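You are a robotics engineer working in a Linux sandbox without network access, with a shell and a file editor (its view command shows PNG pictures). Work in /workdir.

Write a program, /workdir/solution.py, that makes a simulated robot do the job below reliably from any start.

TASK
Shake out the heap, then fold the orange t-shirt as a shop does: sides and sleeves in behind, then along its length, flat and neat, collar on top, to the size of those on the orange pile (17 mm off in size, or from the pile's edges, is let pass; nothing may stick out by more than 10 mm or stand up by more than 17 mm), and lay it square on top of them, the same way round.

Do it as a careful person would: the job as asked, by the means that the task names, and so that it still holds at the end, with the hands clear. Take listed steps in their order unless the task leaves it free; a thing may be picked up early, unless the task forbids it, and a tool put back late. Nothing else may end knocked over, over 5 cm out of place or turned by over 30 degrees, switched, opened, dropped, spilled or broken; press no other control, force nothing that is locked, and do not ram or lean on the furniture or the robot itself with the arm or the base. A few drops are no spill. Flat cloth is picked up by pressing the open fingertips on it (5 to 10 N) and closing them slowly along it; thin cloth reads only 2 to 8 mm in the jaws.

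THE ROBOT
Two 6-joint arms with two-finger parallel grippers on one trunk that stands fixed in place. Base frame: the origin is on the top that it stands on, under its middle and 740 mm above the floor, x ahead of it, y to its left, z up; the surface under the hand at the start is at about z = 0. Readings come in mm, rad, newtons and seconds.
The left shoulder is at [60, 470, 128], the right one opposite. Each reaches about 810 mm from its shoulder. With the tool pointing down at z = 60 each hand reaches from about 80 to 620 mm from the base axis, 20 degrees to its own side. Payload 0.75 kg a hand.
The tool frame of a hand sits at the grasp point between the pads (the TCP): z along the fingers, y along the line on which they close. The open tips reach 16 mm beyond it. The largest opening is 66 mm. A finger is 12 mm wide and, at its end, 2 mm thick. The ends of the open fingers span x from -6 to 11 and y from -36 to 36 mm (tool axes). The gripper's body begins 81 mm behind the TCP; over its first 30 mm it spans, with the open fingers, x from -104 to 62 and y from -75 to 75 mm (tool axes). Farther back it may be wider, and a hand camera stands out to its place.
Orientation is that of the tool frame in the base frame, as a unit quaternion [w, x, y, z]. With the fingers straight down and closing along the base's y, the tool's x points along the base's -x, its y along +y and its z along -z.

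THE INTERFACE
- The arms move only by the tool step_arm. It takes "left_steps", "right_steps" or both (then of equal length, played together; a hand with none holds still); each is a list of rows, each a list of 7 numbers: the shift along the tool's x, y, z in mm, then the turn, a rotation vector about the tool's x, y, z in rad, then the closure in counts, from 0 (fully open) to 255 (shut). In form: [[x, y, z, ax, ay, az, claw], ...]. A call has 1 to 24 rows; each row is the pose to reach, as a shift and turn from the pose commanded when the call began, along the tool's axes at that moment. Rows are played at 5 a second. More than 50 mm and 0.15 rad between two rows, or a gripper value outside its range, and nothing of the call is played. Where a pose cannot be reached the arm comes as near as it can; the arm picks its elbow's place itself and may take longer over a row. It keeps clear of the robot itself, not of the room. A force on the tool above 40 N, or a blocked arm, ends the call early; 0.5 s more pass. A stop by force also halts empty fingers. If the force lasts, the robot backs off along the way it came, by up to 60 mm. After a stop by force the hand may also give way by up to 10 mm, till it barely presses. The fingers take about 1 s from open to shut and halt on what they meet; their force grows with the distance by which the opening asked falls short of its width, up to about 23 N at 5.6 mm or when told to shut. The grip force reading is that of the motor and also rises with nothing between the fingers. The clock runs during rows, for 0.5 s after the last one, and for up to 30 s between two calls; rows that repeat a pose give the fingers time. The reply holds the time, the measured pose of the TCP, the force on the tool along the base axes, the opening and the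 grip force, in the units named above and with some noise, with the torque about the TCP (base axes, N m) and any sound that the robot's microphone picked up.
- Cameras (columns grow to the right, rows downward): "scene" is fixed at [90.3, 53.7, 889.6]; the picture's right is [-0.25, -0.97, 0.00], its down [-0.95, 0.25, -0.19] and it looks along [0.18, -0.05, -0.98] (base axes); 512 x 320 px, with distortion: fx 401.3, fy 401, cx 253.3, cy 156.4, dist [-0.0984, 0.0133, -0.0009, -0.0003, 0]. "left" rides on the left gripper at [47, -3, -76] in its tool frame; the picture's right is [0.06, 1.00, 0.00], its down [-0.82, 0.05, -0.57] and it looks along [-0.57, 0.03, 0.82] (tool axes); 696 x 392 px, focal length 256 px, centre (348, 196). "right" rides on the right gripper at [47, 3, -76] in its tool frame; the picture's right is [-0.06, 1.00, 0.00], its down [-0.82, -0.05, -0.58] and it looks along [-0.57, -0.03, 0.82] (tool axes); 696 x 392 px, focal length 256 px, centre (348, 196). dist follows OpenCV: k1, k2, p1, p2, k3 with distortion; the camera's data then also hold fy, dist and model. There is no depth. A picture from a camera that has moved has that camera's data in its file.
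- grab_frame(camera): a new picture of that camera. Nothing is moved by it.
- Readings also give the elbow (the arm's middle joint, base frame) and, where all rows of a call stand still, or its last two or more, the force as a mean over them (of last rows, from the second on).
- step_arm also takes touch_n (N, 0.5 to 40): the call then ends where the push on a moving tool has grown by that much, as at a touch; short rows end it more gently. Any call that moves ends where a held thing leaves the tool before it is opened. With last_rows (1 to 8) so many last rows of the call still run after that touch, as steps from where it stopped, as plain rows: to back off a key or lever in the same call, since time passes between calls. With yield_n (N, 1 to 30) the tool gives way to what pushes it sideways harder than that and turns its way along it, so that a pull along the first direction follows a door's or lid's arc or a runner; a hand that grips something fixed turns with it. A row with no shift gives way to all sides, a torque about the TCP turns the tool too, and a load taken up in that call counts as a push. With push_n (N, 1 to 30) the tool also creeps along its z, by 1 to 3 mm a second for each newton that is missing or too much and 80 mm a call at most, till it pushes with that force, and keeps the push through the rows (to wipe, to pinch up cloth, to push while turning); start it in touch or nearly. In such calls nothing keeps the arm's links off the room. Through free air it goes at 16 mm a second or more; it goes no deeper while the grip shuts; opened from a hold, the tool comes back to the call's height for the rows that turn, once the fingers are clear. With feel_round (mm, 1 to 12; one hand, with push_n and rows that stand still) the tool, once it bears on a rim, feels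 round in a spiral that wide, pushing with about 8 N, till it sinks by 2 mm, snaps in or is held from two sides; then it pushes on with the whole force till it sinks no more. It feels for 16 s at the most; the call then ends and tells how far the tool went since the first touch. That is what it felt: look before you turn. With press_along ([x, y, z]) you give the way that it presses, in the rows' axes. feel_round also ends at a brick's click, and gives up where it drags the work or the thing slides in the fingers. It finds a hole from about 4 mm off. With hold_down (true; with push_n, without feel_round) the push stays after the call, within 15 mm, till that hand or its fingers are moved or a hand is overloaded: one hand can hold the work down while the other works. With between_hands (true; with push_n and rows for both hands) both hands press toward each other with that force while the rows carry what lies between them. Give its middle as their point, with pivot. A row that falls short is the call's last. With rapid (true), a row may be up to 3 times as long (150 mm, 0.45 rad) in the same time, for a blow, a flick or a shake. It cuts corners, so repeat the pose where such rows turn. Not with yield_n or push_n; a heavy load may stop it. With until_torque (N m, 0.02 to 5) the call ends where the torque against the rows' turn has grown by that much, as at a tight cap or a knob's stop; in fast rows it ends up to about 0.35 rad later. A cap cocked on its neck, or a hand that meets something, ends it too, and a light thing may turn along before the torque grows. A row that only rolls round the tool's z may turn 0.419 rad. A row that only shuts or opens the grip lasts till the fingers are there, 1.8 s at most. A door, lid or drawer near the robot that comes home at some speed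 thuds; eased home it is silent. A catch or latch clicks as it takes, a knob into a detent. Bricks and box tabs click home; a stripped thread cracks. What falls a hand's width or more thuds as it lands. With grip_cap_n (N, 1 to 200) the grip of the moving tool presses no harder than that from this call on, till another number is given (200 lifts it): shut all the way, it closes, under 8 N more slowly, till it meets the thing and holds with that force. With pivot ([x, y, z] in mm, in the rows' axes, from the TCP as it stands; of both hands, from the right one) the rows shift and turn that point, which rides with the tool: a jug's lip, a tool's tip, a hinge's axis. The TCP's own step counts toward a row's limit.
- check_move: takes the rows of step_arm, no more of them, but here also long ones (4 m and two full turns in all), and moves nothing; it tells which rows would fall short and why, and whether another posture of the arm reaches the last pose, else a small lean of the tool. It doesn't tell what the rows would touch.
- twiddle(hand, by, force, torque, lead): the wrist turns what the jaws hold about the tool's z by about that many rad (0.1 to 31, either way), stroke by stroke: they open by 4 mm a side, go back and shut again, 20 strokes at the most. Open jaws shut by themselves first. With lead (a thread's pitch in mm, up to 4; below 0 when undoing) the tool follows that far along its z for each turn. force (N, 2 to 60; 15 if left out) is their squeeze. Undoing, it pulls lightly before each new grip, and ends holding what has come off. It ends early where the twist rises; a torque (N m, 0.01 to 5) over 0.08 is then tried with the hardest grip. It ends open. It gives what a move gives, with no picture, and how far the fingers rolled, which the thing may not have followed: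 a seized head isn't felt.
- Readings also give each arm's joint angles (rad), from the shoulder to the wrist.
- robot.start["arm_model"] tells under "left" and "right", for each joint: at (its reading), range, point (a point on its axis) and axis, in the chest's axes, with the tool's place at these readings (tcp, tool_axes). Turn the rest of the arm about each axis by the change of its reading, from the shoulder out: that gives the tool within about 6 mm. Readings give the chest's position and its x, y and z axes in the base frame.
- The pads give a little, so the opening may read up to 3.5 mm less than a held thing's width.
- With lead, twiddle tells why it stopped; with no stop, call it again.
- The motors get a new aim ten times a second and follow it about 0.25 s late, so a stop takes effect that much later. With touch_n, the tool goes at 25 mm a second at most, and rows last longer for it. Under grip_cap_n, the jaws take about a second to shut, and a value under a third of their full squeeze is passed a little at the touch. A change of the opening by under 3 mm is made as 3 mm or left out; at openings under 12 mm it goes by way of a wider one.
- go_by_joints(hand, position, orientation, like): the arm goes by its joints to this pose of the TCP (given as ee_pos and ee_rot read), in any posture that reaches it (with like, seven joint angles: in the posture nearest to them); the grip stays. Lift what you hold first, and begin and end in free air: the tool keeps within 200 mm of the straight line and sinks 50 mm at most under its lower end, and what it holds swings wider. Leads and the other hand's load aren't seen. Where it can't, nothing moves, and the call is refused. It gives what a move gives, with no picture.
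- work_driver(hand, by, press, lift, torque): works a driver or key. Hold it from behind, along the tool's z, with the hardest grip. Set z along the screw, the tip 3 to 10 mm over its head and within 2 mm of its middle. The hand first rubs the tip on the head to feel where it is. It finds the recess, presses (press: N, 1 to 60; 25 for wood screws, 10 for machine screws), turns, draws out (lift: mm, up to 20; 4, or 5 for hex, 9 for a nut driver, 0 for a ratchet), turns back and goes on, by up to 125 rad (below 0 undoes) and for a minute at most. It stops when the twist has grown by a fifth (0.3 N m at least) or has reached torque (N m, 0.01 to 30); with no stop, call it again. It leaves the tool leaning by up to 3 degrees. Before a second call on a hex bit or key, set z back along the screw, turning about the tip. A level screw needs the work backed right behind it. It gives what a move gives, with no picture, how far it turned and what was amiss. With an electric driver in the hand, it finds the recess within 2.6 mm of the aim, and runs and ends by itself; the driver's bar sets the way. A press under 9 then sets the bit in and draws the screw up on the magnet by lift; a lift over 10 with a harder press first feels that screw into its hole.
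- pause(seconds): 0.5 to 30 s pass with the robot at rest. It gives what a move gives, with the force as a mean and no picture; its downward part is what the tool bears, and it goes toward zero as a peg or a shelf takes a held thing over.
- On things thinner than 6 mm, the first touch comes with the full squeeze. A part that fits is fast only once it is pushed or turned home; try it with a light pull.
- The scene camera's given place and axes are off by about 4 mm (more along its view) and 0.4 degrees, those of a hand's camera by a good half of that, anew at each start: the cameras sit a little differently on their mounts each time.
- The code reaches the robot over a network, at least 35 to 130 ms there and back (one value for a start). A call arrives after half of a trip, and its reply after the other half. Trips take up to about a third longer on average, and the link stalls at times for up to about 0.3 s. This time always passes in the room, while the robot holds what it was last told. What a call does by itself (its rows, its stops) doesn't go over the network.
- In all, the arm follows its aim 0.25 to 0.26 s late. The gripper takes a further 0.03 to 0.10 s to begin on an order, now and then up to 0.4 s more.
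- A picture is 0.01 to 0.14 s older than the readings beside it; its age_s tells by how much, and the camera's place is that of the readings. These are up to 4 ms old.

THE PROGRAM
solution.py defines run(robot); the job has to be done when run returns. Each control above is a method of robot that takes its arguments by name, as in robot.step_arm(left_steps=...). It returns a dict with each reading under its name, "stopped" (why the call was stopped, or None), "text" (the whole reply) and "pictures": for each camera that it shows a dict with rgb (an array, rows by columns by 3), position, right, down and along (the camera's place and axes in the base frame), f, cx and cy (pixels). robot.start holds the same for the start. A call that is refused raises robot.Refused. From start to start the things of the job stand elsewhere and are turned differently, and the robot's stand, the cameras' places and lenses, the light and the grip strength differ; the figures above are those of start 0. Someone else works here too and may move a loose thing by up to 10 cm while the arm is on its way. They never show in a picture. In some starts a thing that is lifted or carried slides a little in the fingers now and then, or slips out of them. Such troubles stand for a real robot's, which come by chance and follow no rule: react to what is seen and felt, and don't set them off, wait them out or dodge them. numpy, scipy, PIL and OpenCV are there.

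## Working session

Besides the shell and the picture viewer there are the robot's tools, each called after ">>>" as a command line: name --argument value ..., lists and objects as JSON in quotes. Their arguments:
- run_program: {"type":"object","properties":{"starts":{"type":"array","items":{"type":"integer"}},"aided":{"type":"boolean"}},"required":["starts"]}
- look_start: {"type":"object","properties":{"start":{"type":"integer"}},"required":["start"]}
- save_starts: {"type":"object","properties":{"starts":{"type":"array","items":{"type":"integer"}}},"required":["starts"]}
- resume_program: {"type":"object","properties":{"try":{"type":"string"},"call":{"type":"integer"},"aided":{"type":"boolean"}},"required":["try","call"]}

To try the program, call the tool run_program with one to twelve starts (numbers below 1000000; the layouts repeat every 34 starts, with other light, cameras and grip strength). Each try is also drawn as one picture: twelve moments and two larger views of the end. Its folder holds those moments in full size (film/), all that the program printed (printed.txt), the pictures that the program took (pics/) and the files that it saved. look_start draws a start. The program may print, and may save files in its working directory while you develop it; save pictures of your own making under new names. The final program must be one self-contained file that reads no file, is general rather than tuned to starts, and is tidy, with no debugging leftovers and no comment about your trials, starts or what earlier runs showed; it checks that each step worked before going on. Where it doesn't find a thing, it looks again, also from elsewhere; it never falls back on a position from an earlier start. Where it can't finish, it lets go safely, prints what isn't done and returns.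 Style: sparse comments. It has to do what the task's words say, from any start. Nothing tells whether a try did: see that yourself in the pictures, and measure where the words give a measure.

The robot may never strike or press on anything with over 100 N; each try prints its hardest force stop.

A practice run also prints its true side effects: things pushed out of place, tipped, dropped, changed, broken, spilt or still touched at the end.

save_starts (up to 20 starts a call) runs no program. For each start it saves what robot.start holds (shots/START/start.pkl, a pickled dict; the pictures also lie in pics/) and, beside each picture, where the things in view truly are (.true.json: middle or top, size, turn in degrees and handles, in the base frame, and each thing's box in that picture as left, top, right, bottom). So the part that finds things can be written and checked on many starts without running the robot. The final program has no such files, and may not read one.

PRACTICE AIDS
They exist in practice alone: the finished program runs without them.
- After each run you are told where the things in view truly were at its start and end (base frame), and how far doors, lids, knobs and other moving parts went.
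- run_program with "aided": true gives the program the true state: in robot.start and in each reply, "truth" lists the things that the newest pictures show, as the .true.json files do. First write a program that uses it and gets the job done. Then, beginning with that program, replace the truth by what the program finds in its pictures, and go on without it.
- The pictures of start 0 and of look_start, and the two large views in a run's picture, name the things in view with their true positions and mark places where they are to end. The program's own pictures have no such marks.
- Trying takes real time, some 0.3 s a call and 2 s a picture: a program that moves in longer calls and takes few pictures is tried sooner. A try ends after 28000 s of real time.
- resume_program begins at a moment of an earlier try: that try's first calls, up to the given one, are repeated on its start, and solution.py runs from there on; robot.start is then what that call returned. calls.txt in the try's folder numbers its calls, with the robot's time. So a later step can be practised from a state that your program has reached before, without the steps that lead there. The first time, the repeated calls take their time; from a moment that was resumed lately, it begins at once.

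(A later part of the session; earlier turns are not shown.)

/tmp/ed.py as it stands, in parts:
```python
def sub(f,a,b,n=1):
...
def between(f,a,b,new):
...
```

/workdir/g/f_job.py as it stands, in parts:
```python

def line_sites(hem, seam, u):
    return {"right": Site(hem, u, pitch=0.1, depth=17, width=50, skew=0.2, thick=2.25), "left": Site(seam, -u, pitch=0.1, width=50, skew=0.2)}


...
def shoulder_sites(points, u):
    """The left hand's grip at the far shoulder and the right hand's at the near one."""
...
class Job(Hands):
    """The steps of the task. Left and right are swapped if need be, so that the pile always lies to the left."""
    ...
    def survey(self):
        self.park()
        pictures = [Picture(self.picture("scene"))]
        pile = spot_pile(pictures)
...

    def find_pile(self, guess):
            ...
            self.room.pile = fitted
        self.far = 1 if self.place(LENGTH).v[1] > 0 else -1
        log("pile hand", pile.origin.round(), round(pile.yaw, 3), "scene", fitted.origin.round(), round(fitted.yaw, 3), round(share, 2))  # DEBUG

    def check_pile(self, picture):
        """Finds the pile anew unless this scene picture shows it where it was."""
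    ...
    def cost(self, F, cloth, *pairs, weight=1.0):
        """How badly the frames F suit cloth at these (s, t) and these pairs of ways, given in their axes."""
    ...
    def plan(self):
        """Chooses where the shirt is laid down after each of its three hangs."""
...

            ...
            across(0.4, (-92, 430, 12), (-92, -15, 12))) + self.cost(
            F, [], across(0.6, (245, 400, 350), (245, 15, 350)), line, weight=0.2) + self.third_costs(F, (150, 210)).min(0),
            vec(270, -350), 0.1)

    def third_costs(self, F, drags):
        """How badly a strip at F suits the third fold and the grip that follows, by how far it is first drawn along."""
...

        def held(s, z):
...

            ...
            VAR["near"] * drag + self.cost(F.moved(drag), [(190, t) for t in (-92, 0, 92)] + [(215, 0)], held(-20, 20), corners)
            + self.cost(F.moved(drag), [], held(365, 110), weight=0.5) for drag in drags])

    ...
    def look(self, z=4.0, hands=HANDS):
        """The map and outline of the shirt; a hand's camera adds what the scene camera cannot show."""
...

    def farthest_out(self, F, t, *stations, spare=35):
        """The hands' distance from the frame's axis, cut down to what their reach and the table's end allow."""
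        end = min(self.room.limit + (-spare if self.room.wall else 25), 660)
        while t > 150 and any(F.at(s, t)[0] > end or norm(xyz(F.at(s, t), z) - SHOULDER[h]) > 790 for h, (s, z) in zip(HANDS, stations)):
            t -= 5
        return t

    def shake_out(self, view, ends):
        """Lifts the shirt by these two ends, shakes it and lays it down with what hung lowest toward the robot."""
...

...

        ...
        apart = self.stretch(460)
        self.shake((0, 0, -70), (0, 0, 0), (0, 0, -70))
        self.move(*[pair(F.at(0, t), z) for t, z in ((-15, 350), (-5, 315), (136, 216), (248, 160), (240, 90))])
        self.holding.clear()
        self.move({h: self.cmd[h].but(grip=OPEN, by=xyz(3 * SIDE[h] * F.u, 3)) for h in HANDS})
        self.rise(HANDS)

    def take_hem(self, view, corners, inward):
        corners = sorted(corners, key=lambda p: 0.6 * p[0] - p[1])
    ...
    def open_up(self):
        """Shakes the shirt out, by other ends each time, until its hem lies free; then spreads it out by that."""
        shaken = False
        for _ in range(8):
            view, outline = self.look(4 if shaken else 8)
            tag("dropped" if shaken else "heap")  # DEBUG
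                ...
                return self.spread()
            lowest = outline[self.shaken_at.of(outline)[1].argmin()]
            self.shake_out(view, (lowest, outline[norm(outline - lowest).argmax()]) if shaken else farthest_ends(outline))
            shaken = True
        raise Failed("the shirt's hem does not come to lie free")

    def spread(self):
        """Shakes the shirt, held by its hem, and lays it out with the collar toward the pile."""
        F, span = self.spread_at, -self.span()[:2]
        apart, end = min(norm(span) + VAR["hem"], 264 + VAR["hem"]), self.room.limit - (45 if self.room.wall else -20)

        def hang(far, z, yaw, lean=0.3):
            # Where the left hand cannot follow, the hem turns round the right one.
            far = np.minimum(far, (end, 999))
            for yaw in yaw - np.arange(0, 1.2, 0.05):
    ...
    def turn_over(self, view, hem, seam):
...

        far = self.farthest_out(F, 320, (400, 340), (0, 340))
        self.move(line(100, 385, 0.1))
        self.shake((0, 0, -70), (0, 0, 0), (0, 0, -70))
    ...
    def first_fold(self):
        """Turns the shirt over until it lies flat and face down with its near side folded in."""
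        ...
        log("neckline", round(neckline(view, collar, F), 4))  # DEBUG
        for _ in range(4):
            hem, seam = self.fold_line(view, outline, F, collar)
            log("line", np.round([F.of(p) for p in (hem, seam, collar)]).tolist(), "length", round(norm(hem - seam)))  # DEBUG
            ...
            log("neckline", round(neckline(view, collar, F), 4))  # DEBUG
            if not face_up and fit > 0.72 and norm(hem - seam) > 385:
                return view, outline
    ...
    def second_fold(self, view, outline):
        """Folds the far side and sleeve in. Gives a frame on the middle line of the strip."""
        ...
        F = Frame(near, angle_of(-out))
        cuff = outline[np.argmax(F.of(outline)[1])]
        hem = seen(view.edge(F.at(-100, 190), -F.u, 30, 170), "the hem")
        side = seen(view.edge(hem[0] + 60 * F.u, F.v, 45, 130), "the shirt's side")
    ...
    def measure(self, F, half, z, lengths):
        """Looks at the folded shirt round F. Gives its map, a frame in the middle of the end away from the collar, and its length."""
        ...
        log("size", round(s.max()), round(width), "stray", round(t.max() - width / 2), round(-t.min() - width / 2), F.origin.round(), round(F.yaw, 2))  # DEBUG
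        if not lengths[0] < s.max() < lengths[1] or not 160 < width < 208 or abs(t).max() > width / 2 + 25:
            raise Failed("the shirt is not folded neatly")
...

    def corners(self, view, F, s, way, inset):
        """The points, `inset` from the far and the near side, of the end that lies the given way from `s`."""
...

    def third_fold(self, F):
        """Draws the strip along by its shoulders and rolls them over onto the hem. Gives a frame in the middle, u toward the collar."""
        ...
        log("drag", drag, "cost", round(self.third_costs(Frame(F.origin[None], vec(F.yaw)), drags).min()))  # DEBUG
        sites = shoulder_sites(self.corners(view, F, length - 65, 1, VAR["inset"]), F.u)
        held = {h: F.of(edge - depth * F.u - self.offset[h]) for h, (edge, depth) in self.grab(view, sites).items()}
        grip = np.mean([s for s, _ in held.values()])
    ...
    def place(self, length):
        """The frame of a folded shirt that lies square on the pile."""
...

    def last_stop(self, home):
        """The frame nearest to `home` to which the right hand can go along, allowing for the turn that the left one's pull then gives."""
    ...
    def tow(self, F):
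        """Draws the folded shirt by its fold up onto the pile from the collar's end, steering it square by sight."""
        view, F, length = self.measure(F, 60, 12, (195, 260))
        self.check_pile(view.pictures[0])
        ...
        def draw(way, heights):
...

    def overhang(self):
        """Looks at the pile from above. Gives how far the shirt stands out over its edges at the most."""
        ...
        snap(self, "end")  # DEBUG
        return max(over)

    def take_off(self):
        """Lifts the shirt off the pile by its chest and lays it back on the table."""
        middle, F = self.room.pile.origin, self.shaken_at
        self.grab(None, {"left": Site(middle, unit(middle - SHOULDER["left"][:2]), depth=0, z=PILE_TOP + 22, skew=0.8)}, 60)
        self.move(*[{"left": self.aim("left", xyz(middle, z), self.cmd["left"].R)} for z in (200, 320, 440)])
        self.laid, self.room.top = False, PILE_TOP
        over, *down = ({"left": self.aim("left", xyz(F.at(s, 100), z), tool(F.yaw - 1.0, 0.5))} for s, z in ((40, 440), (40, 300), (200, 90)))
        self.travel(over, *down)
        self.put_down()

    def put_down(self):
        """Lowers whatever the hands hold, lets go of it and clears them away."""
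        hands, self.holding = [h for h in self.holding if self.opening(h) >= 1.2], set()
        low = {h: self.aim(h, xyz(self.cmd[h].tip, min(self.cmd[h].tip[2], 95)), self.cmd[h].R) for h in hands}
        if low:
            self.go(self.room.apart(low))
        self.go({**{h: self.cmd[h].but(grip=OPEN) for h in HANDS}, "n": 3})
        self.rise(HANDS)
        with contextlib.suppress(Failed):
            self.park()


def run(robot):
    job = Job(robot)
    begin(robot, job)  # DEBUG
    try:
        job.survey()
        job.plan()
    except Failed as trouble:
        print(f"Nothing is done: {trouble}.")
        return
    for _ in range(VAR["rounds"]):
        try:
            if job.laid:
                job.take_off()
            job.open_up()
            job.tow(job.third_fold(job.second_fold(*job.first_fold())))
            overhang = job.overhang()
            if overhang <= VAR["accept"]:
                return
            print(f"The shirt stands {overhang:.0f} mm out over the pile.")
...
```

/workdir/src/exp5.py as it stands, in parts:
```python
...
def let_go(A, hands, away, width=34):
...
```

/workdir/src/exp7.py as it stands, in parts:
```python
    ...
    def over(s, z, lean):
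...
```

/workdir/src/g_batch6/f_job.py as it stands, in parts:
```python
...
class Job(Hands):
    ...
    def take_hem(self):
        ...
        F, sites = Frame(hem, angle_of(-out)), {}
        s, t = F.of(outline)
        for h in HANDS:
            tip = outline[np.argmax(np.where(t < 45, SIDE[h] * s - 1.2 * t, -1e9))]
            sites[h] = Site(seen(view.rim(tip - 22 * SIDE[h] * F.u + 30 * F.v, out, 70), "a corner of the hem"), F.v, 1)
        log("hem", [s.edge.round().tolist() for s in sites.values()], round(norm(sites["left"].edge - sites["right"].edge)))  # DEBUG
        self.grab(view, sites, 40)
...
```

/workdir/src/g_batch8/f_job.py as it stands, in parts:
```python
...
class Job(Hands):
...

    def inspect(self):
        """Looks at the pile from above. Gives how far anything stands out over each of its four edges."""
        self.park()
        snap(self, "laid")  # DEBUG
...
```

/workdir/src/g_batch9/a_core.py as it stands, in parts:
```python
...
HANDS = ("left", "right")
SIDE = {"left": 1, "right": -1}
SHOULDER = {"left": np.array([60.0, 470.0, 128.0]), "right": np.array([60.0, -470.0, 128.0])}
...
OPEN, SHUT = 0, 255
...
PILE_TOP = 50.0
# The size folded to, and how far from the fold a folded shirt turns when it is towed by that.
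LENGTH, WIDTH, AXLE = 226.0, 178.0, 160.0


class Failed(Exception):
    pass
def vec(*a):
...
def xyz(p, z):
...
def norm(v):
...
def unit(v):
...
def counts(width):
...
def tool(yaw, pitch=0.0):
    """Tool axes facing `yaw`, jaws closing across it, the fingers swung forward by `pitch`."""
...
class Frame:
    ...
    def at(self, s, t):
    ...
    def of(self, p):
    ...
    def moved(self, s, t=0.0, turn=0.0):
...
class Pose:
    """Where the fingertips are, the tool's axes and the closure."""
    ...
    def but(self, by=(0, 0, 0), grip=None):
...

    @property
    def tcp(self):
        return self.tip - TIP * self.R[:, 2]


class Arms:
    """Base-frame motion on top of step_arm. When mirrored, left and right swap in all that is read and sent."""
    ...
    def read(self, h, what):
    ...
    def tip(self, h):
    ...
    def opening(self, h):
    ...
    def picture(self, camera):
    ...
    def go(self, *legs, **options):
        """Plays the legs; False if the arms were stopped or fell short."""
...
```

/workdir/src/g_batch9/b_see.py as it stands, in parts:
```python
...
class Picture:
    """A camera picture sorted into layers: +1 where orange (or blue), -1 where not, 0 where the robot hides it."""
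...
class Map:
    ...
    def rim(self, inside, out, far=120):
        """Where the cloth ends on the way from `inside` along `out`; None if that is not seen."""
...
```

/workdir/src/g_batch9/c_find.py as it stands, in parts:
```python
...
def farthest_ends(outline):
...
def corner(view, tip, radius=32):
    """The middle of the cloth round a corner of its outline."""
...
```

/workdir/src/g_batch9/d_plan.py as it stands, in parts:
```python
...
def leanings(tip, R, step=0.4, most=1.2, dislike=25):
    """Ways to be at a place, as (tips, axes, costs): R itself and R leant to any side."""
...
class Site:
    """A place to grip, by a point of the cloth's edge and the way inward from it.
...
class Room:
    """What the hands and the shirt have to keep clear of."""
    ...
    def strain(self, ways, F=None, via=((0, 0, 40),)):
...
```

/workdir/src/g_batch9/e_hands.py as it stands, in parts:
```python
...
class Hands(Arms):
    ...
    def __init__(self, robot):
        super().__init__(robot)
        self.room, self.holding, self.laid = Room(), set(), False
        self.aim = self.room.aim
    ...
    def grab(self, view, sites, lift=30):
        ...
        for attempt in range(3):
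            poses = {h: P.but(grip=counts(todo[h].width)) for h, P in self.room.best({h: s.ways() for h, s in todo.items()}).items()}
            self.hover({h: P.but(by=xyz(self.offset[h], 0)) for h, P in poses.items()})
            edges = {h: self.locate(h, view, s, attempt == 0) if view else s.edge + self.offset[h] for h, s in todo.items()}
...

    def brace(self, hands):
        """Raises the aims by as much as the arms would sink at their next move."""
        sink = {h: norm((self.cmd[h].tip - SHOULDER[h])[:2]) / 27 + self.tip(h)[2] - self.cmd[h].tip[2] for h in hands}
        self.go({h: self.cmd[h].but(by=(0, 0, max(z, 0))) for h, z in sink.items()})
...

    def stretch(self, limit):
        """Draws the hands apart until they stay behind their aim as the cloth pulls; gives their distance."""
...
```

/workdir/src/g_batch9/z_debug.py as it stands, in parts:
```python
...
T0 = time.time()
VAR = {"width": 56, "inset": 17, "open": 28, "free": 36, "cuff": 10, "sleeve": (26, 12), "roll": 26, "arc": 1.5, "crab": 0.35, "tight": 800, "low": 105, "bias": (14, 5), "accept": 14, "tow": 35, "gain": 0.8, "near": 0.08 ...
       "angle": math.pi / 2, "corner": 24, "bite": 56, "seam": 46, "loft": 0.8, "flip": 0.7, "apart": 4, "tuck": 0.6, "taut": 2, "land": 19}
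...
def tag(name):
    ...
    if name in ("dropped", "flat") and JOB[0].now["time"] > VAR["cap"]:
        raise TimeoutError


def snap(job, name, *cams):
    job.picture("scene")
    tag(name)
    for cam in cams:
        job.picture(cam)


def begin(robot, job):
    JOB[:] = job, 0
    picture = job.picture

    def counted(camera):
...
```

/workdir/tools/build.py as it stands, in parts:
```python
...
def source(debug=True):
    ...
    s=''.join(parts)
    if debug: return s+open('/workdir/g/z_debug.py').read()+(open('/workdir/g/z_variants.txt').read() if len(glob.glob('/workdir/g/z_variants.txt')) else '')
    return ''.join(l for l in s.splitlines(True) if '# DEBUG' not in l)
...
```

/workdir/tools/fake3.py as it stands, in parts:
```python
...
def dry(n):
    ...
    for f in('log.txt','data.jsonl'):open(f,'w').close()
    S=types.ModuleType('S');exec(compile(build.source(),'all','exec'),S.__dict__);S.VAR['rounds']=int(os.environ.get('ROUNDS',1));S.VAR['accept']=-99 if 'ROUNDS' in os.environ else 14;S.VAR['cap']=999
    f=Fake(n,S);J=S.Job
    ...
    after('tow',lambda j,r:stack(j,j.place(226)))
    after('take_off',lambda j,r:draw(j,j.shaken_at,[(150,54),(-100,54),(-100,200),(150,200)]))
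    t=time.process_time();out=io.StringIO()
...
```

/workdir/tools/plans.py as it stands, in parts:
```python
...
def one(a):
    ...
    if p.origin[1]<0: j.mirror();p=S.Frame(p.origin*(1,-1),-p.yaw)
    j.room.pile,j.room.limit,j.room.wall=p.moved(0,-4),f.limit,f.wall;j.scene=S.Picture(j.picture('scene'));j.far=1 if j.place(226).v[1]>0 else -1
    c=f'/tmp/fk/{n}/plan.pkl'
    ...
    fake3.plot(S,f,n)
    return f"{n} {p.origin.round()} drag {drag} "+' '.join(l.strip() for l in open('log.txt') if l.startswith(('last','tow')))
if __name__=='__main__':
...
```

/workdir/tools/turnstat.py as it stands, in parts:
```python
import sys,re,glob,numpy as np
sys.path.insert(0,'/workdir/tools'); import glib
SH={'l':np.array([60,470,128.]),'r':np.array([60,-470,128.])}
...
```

View /workdir/view/a.png

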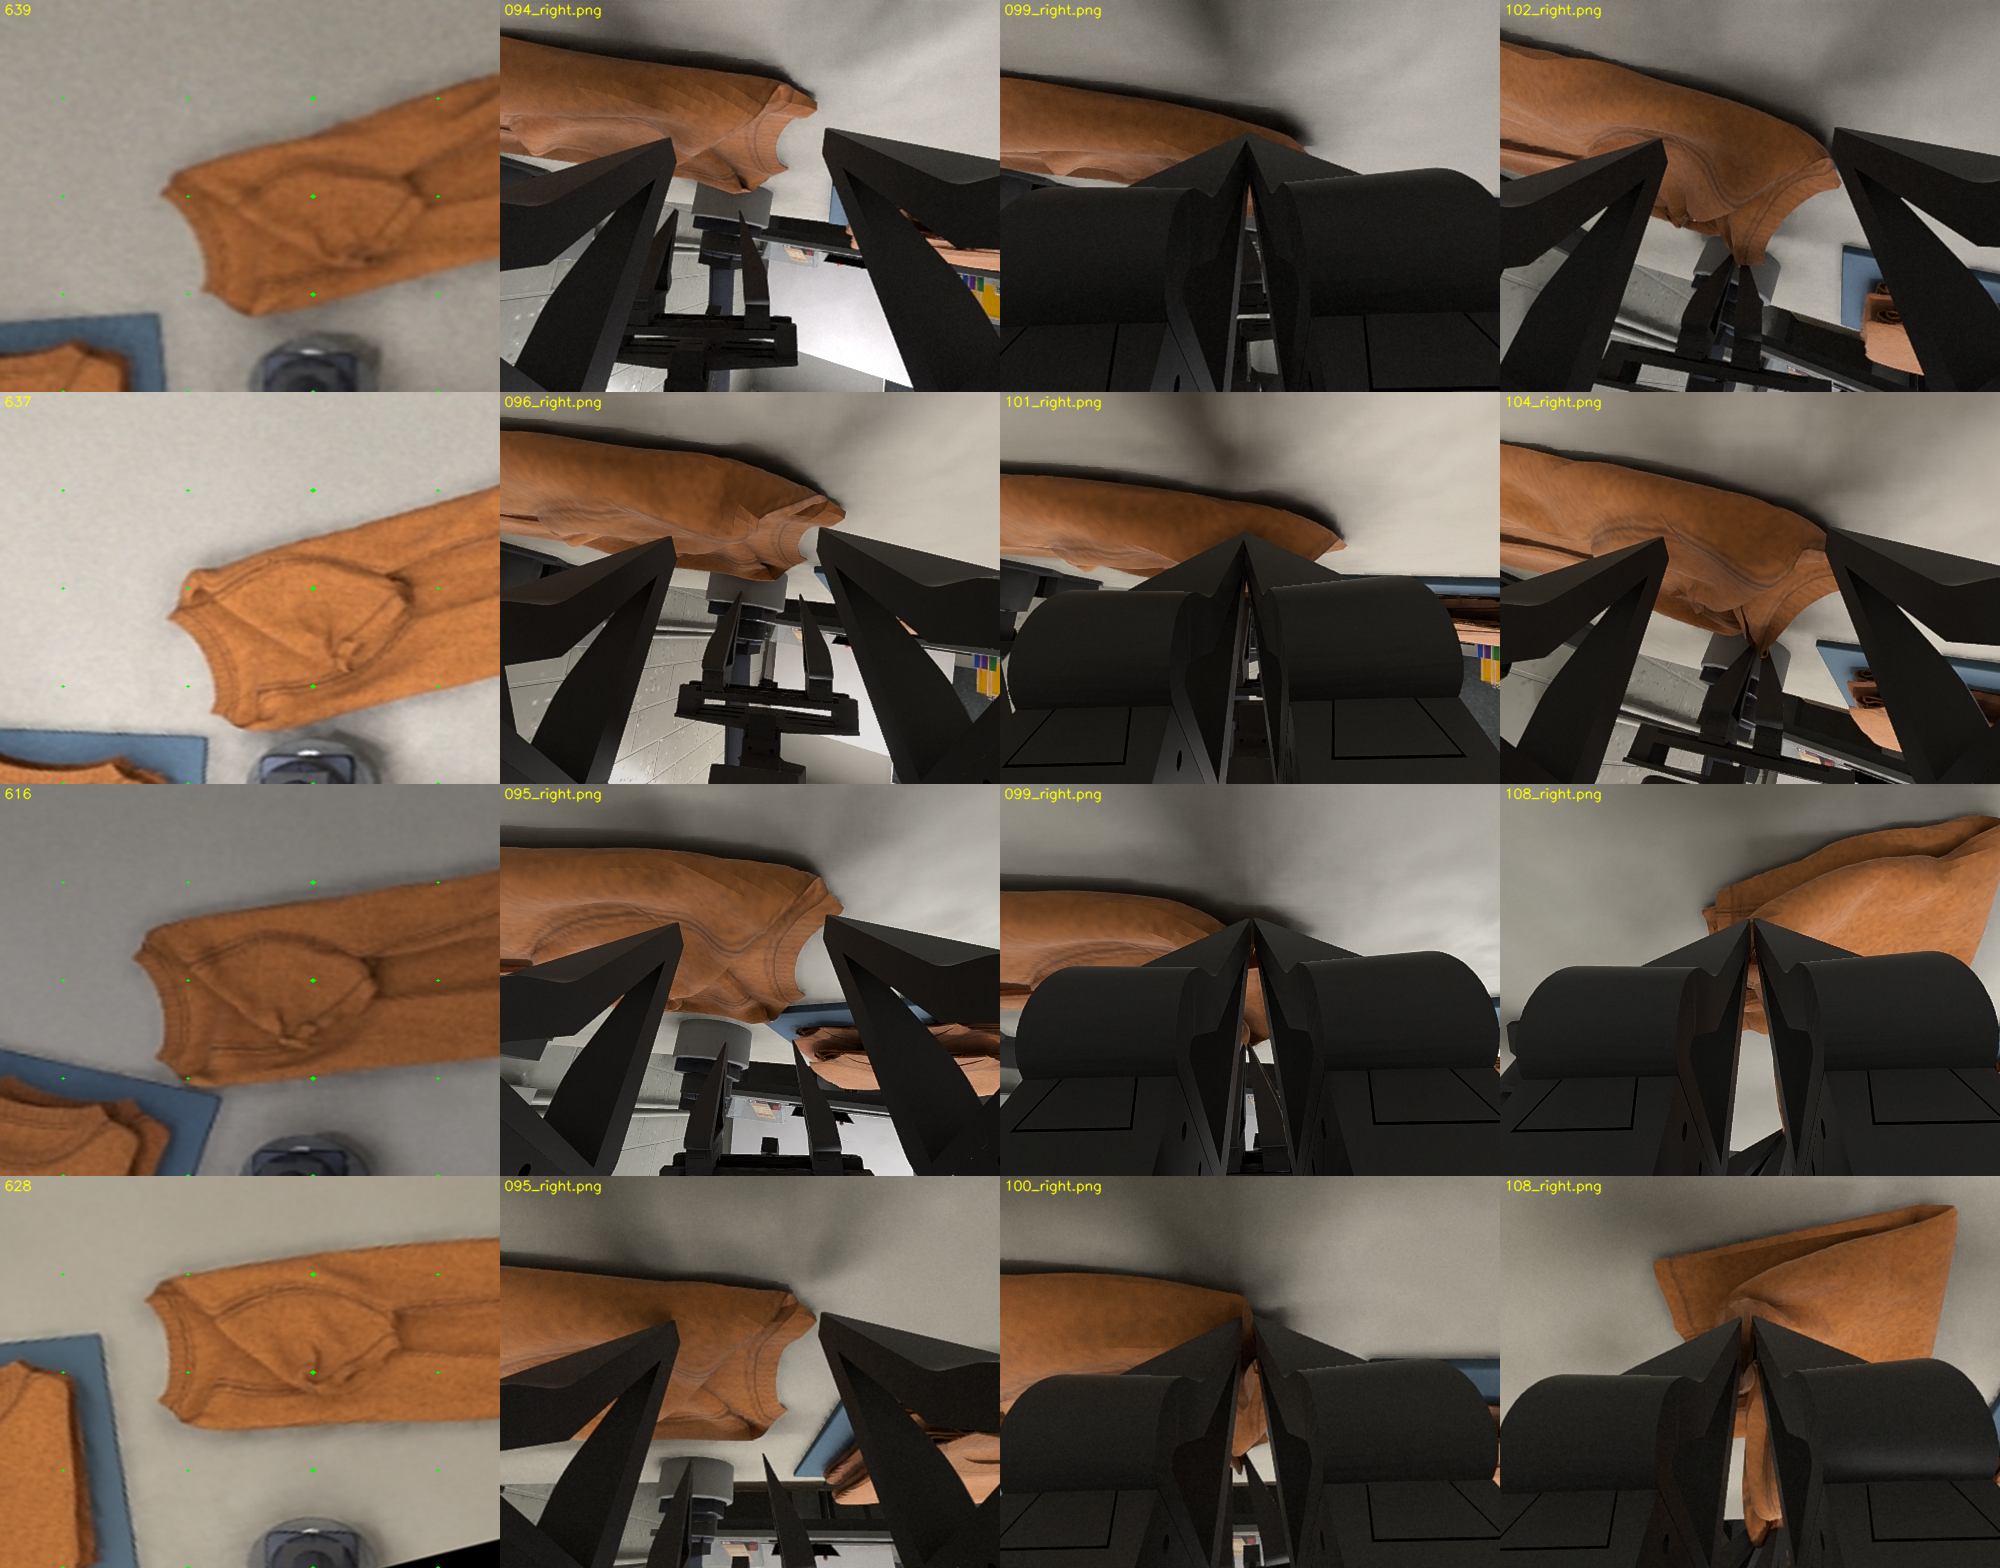

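```bash
cd /workdir; cp -r g src/g_pre10; cat > /tmp/e.py <<'E'
import sys; sys.path.insert(0,'/workdir/tools')
from ed import *
J,H,D,Z='g/f_job.py','g/e_hands.py','g/d_plan.py','g/z_debug.py'
# plan
sub(J,'''line, weight=0.2) + self.third_costs(F, (150, 210)).min(0),
            vec(270, -350), 0.1)''','''line, weight=0.2) + self.third_costs(F, (150, 210)).min(0)
            + 300 * (F.yaw - 0.4).clip(0) + 0.8 * (112 - norm(F.at(423, -115))).clip(0), vec(270, -350), 0.1)''')
sub(J,'''            + self.cost(F.moved(drag), [], held(365, 110), weight=0.5) for drag in drags])''',
'''            + self.cost(F.moved(drag), [], held(365, 110), weight=0.5) + 0.8 * (95 - norm(F.at(drag + 205, -120))).clip(0) for drag in drags])''')
sub(J,'''    def farthest_out(self, F, t, *stations, spare=35):
        """The hands' distance from the frame's axis, cut down to what their reach and the table's end allow."""
        end = min(self.room.limit + (-spare if self.room.wall else 25), 660)
        while t > 150 and any(F.at(s, t)[0] > end or norm(xyz(F.at(s, t), z) - SHOULDER[h]) > 790 for h, (s, z) in zip(HANDS, stations)):
            t -= 5
        return t

''','')
sub(J,'''        far = self.farthest_out(F, 320, (400, 340), (0, 340))
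''','''        far, end = 320, min(self.room.limit + (-35 if self.room.wall else 110), 660)
        while far > 150 and any(F.at(s, far)[0] > end or norm(xyz(F.at(s, far), 340) - SHOULDER[h]) > 790 for h, s in zip(HANDS, (400, 0))):
            far -= 5
''')
# shake out, recovery
sub(J,'''def line_sites(''','''def end_sites(view, ends):
    """The grips at two ends of a heap."""
    ends, sites = sorted(ends, key=lambda p: 0.2 * p[0] - p[1]), {}
    for h, p, q in zip(HANDS, ends, ends[::-1]):
        middle = corner(view, p)
        inward = unit(unit(middle - p) + unit(q - p))
        sites[h] = Site(middle - 18 * inward, inward, pitch=0.3, depth=18, skew=0.7)
    return sites


def line_sites(''')
between(J,'    def shake_out(self','        self.shake((0, 0, -70), (0, 0, 0), (0, 0, -70))','''    def shake_out(self, view, sites):
        """Lifts the shirt at these two sites, shakes it and lays it down with what hung lowest toward the robot."""
        self.grab(view, sites, 70)
        F, apart = self.shaken_at, max(norm(self.span()) - 15, 190)

        def pair(centre, z):
            return {h: self.aim(h, xyz(centre + SIDE[h] * apart / 2 * F.u, z), tool(F.yaw - 1.5 * SIDE[h], 0.6)) for h in HANDS}

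        middle, top = np.mean([self.tip(h)[:2] for h in HANDS], 0), F.at(34, 103)
        forward = np.clip(200 - middle[0], 0, 150) * X
        self.move({h: self.aim(h, self.cmd[h].tip + xyz(forward, 60), self.cmd[h].R) for h in HANDS},
                  pair((middle + forward + top) / 2, 260), pair(top, 410))
        apart = self.stretch(460, 14 if self.handled else 50)
        self.handled = True
''')
sub(J,'''    def take_hem(self''','''    def draw_out(self, h):
        """Lifts the shirt with the hand that holds it and lays it down drawn out along the table."""
        F, P, self.handled = self.shaken_at, self.cmd[h], True
        self.move(*[{h: self.room.clear(h, Pose(xyz(P.tip, z), P.R))} for z in np.linspace(P.tip[2], 440, 4)[1:]])
        self.laid, self.room.top = False, PILE_TOP
        stations = np.linspace(-30, 200, 3) if h == "left" else np.linspace(170, -230, 3)
        over, *down = ({h: self.room.clear(h, Pose(xyz(F.at(stations[k], 130), z), tool(F.yaw - SIDE[h], 0.5)))}
                       for k, z in ((0, 440), (0, 320), (1, 170), (2, 80)))
        self.travel(over, *down)
        self.let_go([h])

    def take_hem(self''')
sub(J,'''        self.holding.clear()
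        self.move({h: self.cmd[h].but(grip=OPEN, by=xyz(3 * SIDE[h] * F.u, 3)) for h in HANDS})
        self.rise(HANDS)
''','''        self.let_go(HANDS)
''')
between(J,'            lowest = outline[self.shaken_at','        raise Failed("the shirt\'s hem','''            lowest = outline[self.shaken_at.of(outline)[1].argmin()]
            ends = (lowest, outline[norm(outline - lowest).argmax()]) if shaken else farthest_ends(outline)
            sites = end_sites(view, ends)
            ways = {h: s.ways() for h, s in sites.items()}
            shaken = norm(ends[0] - ends[1]) > 225 and self.room.strain(ways).min() < 90
            if shaken:
                self.shake_out(view, sites)
            else:
                h, end = min(itertools.product(HANDS, HANDS), key=lambda o: self.room.strain({o[0]: ways[o[1]]}).min() + 10 * SIDE[o[0]])
                self.park()
                self.grab(view, {h: sites[end]}, 70)
                self.draw_out(h)
''')
sub(J,"        for _ in range(8):\n            view, outline = self.look(4 if","        for _ in range(9):\n            view, outline = self.look(4 if")
between(J,'    def take_off(self','def run(robot)','''    def take_off(self):
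        """Lifts the shirt off the pile by its chest and lays it back on the table."""
        middle = self.room.pile.origin
        self.grab(None, {"left": Site(middle, unit(middle - SHOULDER["left"][:2]), depth=0, z=PILE_TOP + 22, skew=0.8)}, 60)
        self.draw_out("left")

    def put_down(self):
        """Lays down whatever the hands hold and clears them away."""
        keep = [h for h in HANDS if h in self.holding and self.opening(h) >= 1.2][:1]
        others, self.holding = [h for h in HANDS if h not in keep], set(keep)
        with contextlib.suppress(Failed, self.robot.Refused):
            self.let_go(others)
            self.park(others)
            for h in keep:
                self.draw_out(h)
        with contextlib.suppress(Failed, self.robot.Refused):
            if self.holding:
                self.let_go(keep)
            self.park()

    def attempt(self):
        """Folds the shirt from however it lies and lays it on the pile."""
        if self.laid:
            self.take_off()
        if self.handled:
            self.park()
            self.check_pile(Picture(self.picture("scene")))
        self.plan()
        crumple(self)  # DEBUG
        self.open_up()
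        self.tow(self.third_fold(self.second_fold(*self.first_fold())))
        self.inspect()


''')
s=open(J).read(); s=s[:s.index('def run(robot)')]+'''def run(robot):
    job = Job(robot)
    begin(robot, job)  # DEBUG
    for _ in range(VAR["rounds"]):
        try:
            if not job.room.pile:
                job.survey()
            return job.attempt()
        except TimeoutError:  # DEBUG
            return  # DEBUG
        except (Failed, robot.Refused) as trouble:
            print(f"Trouble: {trouble}.")
            log("TROUBLE", trouble)  # DEBUG
            job.put_down()
        if job.now["time"] > PATIENCE:
            break
    print("Not done: the shirt does not lie neatly folded and square on the pile.")
'''; open(J,'w').write(s)
between(J,'    def overhang(self','        self.park()\n        snap(self, "laid")','''    def inspect(self):
        """Checks from above that the shirt keeps to the pile's edges."""
''')
sub(J,'''        return max(over)
''','''        if max(over) > VAR["accept"] or over[0] + over[2] > 24:
            raise Failed(f"the shirt stands {max(over):.0f} mm out over the pile")
''')
# folds
sub(J,"        for _ in range(4):\n            hem, seam","        for _ in range(5):\n            hem, seam")
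sub(J,"if not face_up and fit > 0.72 and norm(hem - seam) > 385:","if not face_up and fit > 0.72 and norm(hem - seam) > 385 and cv2.contourArea(outline.astype(np.float32)) > 96000:")
sub(J,"        cuff = outline[np.argmax(F.of(outline)[1])]\n","""        s, t = F.of(outline)
        cuff = outline[np.argmax(t * (s > 30))]
        if F.of(cuff)[1] < 255:
            raise Failed("the far sleeve does not lie out")
""")
between(J,'    def corners(self','    def third_fold','')
sub(J,'''        sites = shoulder_sites(self.corners(view, F, length - 65, 1, VAR["inset"]), F.u)
''','''        inside = [seen(view.rim(F.at(length - 44, 0), k * F.v), "a shoulder") - k * VAR["inset"] * F.v for k in (1, -1)]
        sites = shoulder_sites([seen(view.rim(p - 15 * F.u, F.u), "a shoulder") for p in inside], F.u)
''')
sub(J,"self.measure(F, 60, 12, (195, 260))","self.measure(F, 60, 12, (200, 248))")
sub(J,"abs(t).max() > width / 2 + 25:","abs(t).max() > width / 2 + (25 if half > 100 else 16):")
# hands
sub(H,"self.room, self.holding, self.laid = Room(), set(), False","self.room, self.holding, self.handled, self.laid = Room(), set(), False, False")
sub(H,'''            poses = {h: P.but(grip=counts(todo[h].width)) for h, P in self.room.best({h: s.ways() for h, s in todo.items()}).items()}
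''','''            ways = {h: todo[h].ways() if h in todo else leanings(self.cmd[h].tip, self.cmd[h].R, most=0) for h in sites}
            if self.room.strain(ways).min() > 150:
                raise Failed("the cloth lies out of reach")
            poses = {h: P.but(grip=counts(todo[h].width)) for h, P in self.room.best(ways).items() if h in todo}
''')
sub(H,'''    def brace(self''','''    def let_go(self, hands):
        self.holding -= set(hands)
        self.go({**{h: self.cmd[h].but(grip=OPEN, by=(0, 0, 3)) for h in hands}, "n": 2})
        self.rise(hands)

    def brace(self''')
s=open(H).read(); s=s[:s.index('    def stretch(')]+'''    def stretch(self, limit, step):
        """Draws the hands apart until they stay behind their aim as the cloth pulls; gives the distance that it allows."""
        def widen(by):
            self.move({h: self.cmd[h].but(by=SIDE[h] * by / 2 * unit(self.span())) for h in HANDS})
            return by

        apart, least = norm((self.cmd["left"].tip - self.cmd["right"].tip)[:2]), math.inf
        while apart < limit - 1:
            apart += widen(min(30 if least == math.inf else step, limit - apart))
            behind = apart - norm(self.span())
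            log("    stretch", round(apart), round(behind, 1), self.opening("left"), self.opening("right"))  # DEBUG
            if behind > least + VAR["lag"]:
                return apart + widen(-behind - 8)
            least = min(least, behind)
        return apart
'''; open(H,'w').write(s)
sub(H,"[:2]) / 27 +","[:2]) / 29 +")
sub('g/a_core.py','''LENGTH, WIDTH, AXLE = 226.0, 178.0, 160.0
''','''LENGTH, WIDTH, AXLE = 226.0, 178.0, 160.0
# No new attempt begins after so many seconds.
PATIENCE = 620
''')
sub(Z,'"low": 105, "bias": (14, 5), "accept": 14','"low": 120, "bias": (14, 3), "accept": 16.5, "lag": 5.5, "crumple": None, "fail": None')
sub(Z,'"rounds": 4, "cap": 175','"rounds": 8, "cap": 290')
sub(Z,'''        raise TimeoutError
''','''        raise TimeoutError
    if name == VAR["fail"]:
        VAR["fail"] = None
        raise Failed("experiment")


def crumple(job):
    if VAR["crumple"]:
        h, VAR["crumple"] = VAR["crumple"], None
        view, outline = job.look(8)
        middle = corner(view, outline.mean(0), 60)
        job.grab(None, {h: Site(middle, unit(middle - SHOULDER[h][:2]), depth=0, z=15, skew=0.8)}, 60)
        job.draw_out(h)
''')
E
python3 /tmp/e.py; echo -n > g/z_variants.txt; cat tools/build.py tools/variants.py; grep -h "stretch" runs/03*/log.txt | awk '{printf "%s/%s ", $2,$3; if($2>=459)print ""}'
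```

```text
import glob,sys,re
def source(debug=True):
    parts=[open(f).read() for f in sorted(glob.glob('/workdir/g/[a-y]_*.py'))]
    s=''.join(parts)
    if debug: return s+open('/workdir/g/z_debug.py').read()+(open('/workdir/g/z_variants.txt').read() if len(glob.glob('/workdir/g/z_variants.txt')) else '')
    return ''.join(l for l in s.splitlines(True) if '# DEBUG' not in l)
if __name__=='__main__':
    open('/workdir/solution.py','w').write(source('final' not in sys.argv))
import sys,pickle,numpy as np
# variants.py "{start:{...},...}"
V=eval(sys.argv[1]);ids={}
for k,n in enumerate(V):
    ids[int(np.asarray(pickle.load(open(f'/workdir/shots/{n}/start.pkl','rb'))['pictures']['scene']['position']).dot([7,13,29]))]=k
assert len(ids)==len(V)
open('/workdir/g/z_variants.txt','w').write(f'VARIANTS = {list(V.values())}\nIDS = {ids}\n')
275/3 325/2 375/0 425/1 460/1 
274/3 324/2 374/1 424/-2 460/-1 
276/2 326/0 376/-1 426/-1 460/-1 
274/1 324/-1 374/-1 424/-2 460/-3 
276/2 326/1 376/1 426/0 460/-1 
279/0 329/-1 379/-1 429/-2 460/-1 
279/7 329/4 379/3 429/2 460/3 
265/1 315/0 365/-2 415/-2 460/-1 
285/8 335/6 385/4 435/2 460/3 
286/3 336/2 386/2 436/3 460/2 
272/8 322/7 372/4 422/3 460/4 
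279/6 329/5 379/0 429/0 460/0 
274/6 324/4 374/0 424/-2 460/1 
274/3 324/4 374/2 424/2 460/2 
303/-5 353/-2 403/8 453/24 276/5 326/6 376/5 426/5 460/4 
259/10 309/11 359/11 409/8 459/6 
271/9 321/7 371/5 421/7 460/7 
312/4 362/3 412/7 460/16 
262/10 312/10 362/9 412/8 460/9 
442/16 240/6 290/5 340/7 272/5 322/3 372/2 422/1 460/1 
300/-1 350/1 400/17 450/31 283/4 333/5 383/2 433/2 460/2 
281/0 331/-1 381/-3 431/-4 460/-3 
460/-6 
284/5 334/5 384/3 434/3 460/3 
323/7 373/4 423/9 460/11 
323/7 373/6 423/2 460/3 
292/2 342/1 392/1 442/0 460/0 
right/hand 
277/6 327/6 377/2 427/3 460/3 
329/-10 379/-4 429/4 460/12 
```

```bash
cd /workdir; cat > /tmp/e.py <<'E'
import sys; sys.path.insert(0,'/workdir/tools')
from ed import *
J,H='g/f_job.py','g/e_hands.py'
sub(H,"widen(-behind - 8)","widen(-12)")
sub(J,"        self.far = 1 if self.place(LENGTH).v[1] > 0 else -1\n","")
sub(J,'''    def last_stop(self''','''    @property
    def far(self):
        """The side of a shirt on the pile, +1 or -1 along its frame's v, that is the left hand's."""
        return 1 if self.place(LENGTH).v[1] > 0 else -1

    def last_stop(self''')
sub(J,"(25 if half > 100 else 16)","(25 if half > 100 else 14)")
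sub('tools/plans.py',";j.far=1 if j.place(226).v[1]>0 else -1","")
sub('tools/plans.py','''    return f"{n} {p.origin.round()} drag {drag} "''','''    return f"{n} {p.origin.round()} {F.origin.round()} {F.yaw:.2f} sh {S.norm(F.at(405,-75)):.0f} st {S.norm(F.at(drag+205,-90)):.0f} drag {drag} "''')
sub('tools/fake3.py',"after('take_off',lambda j,r:draw(j,j.shaken_at,[(150,54),(-100,54),(-100,200),(150,200)]))","after('draw_out',lambda j,r:draw(j,j.shaken_at,[(150,54),(-100,54),(-100,200),(150,200)]))")
sub('tools/fake3.py',"S.VAR['cap']=999","S.VAR['cap']=999;S.VAR.update(eval('dict('+os.environ.get('VARS','')+')'))")
E
python3 /tmp/e.py; time OMP_NUM_THREADS=1 python3 tools/plans.py "replan=1" 2 4 7 8 15 18 22 23 24 25 27 32 3 5 | cut -c1-200
```

```text
2 [ 20. 252.] [ 270. -318.] 0.10 sh 173 st 147 drag 130 last stop 0.0 0.66 tow run 200 lead 140 axle 160.0 via [120   0] cost 71 strain 20 askew 0.0 radius 45
4 [ -7. 217.] [ 270. -314.] 0.10 sh 175 st 148 drag 150 last stop 0.0 0.66 tow run 200 lead 60 axle 160.0 via [   0 -120] cost 52 strain 2 askew 0.0 radius 47
7 [315. 154.] [ 306. -418.] 0.17 sh 167 st 144 drag 230 last stop 0.0 0.66 tow run 25 lead 140 axle 160.0 via [   0 -120] cost 112 strain 10 askew 0.05 radius 43
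8 [-40. 235.] [ 288. -300.] 0.24 sh 141 st 131 drag 210 last stop 0.0 0.66 tow run 50 lead 140 axle 160.0 via [60  0] cost 61 strain 16 askew 0.0 radius 129
15 [252. 191.] [ 306. -400.] 0.17 sh 164 st 147 drag 210 last stop 0.0 0.66 tow run 50 lead 140 axle 160.0 via [  60 -120] cost 96 strain 11 askew 0.0 radius 48
18 [ -3. 210.] [ 270. -314.] 0.10 sh 175 st 148 drag 150 last stop 0.0 0.66 tow run 75 lead 140 axle 160.0 via [  60 -180] cost 58 strain 10 askew 0.0 radius 118
22 [331. 136.] [ 338. -436.] 0.37 sh 149 st 115 drag 230 last stop 0.0 0.66 tow run 25 lead 60 axle 160.0 via [-240  180] cost 110 strain 5 askew 0.0 radius 70
23 [-40. 250.] [ 288. -300.] 0.24 sh 141 st 131 drag 210 last stop 0.0 0.66 tow run 75 lead 140 axle 160.0 via [  60 -180] cost 60 strain 25 askew 0.0 radius 87
24 [-96. 222.] [ 220. -318.] 0.10 sh 130 st 124 drag 210 last stop 120.0 0.33 tow run 75 lead 60 axle 160.0 via [120  60] cost 72 strain 44 askew 0.0 radius 52
25 [-85. 200.] [ 270. -300.] 0.24 sh 126 st 117 drag 210 last stop 50.0 0.5 tow run 200 lead 60 axle 160.0 via [120  60] cost 67 strain 0 askew 0.0 radius 36
27 [-70. 235.] [ 288. -300.] 0.24 sh 141 st 131 drag 210 last stop 30.0 0.66 tow run 75 lead 140 axle 160.0 via [ 60 -60] cost 61 strain 10 askew 0.0 radius 112
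32 [351. 156.] [ 306. -418.] 0.17 sh 167 st 144 drag 230 last stop 0.0 0.66 tow run 25 lead 140 axle 160.0 via [-120   60] cost 122 strain 10 askew 0.01 radius 44
3 [150. 202.] [ 420. -350.] 0.30 sh 229 st 212 drag 210 last stop 0.0 0.66 tow run 25 lead 140 axle 160.0 via [  60 -120] cost 65 strain 10 askew 0.02 radius 131
5 [341. 236.] [ 352. -386.] 0.23 sh 187 st 170 drag 210 last stop 0.0 0.66 tow run 75 lead 140 axle 160.0 via [  0 -60] cost 69 strain 13 askew 0.0 radius 73
real	0m32.452s
user	0m54.928s
sys	0m6.802s
```

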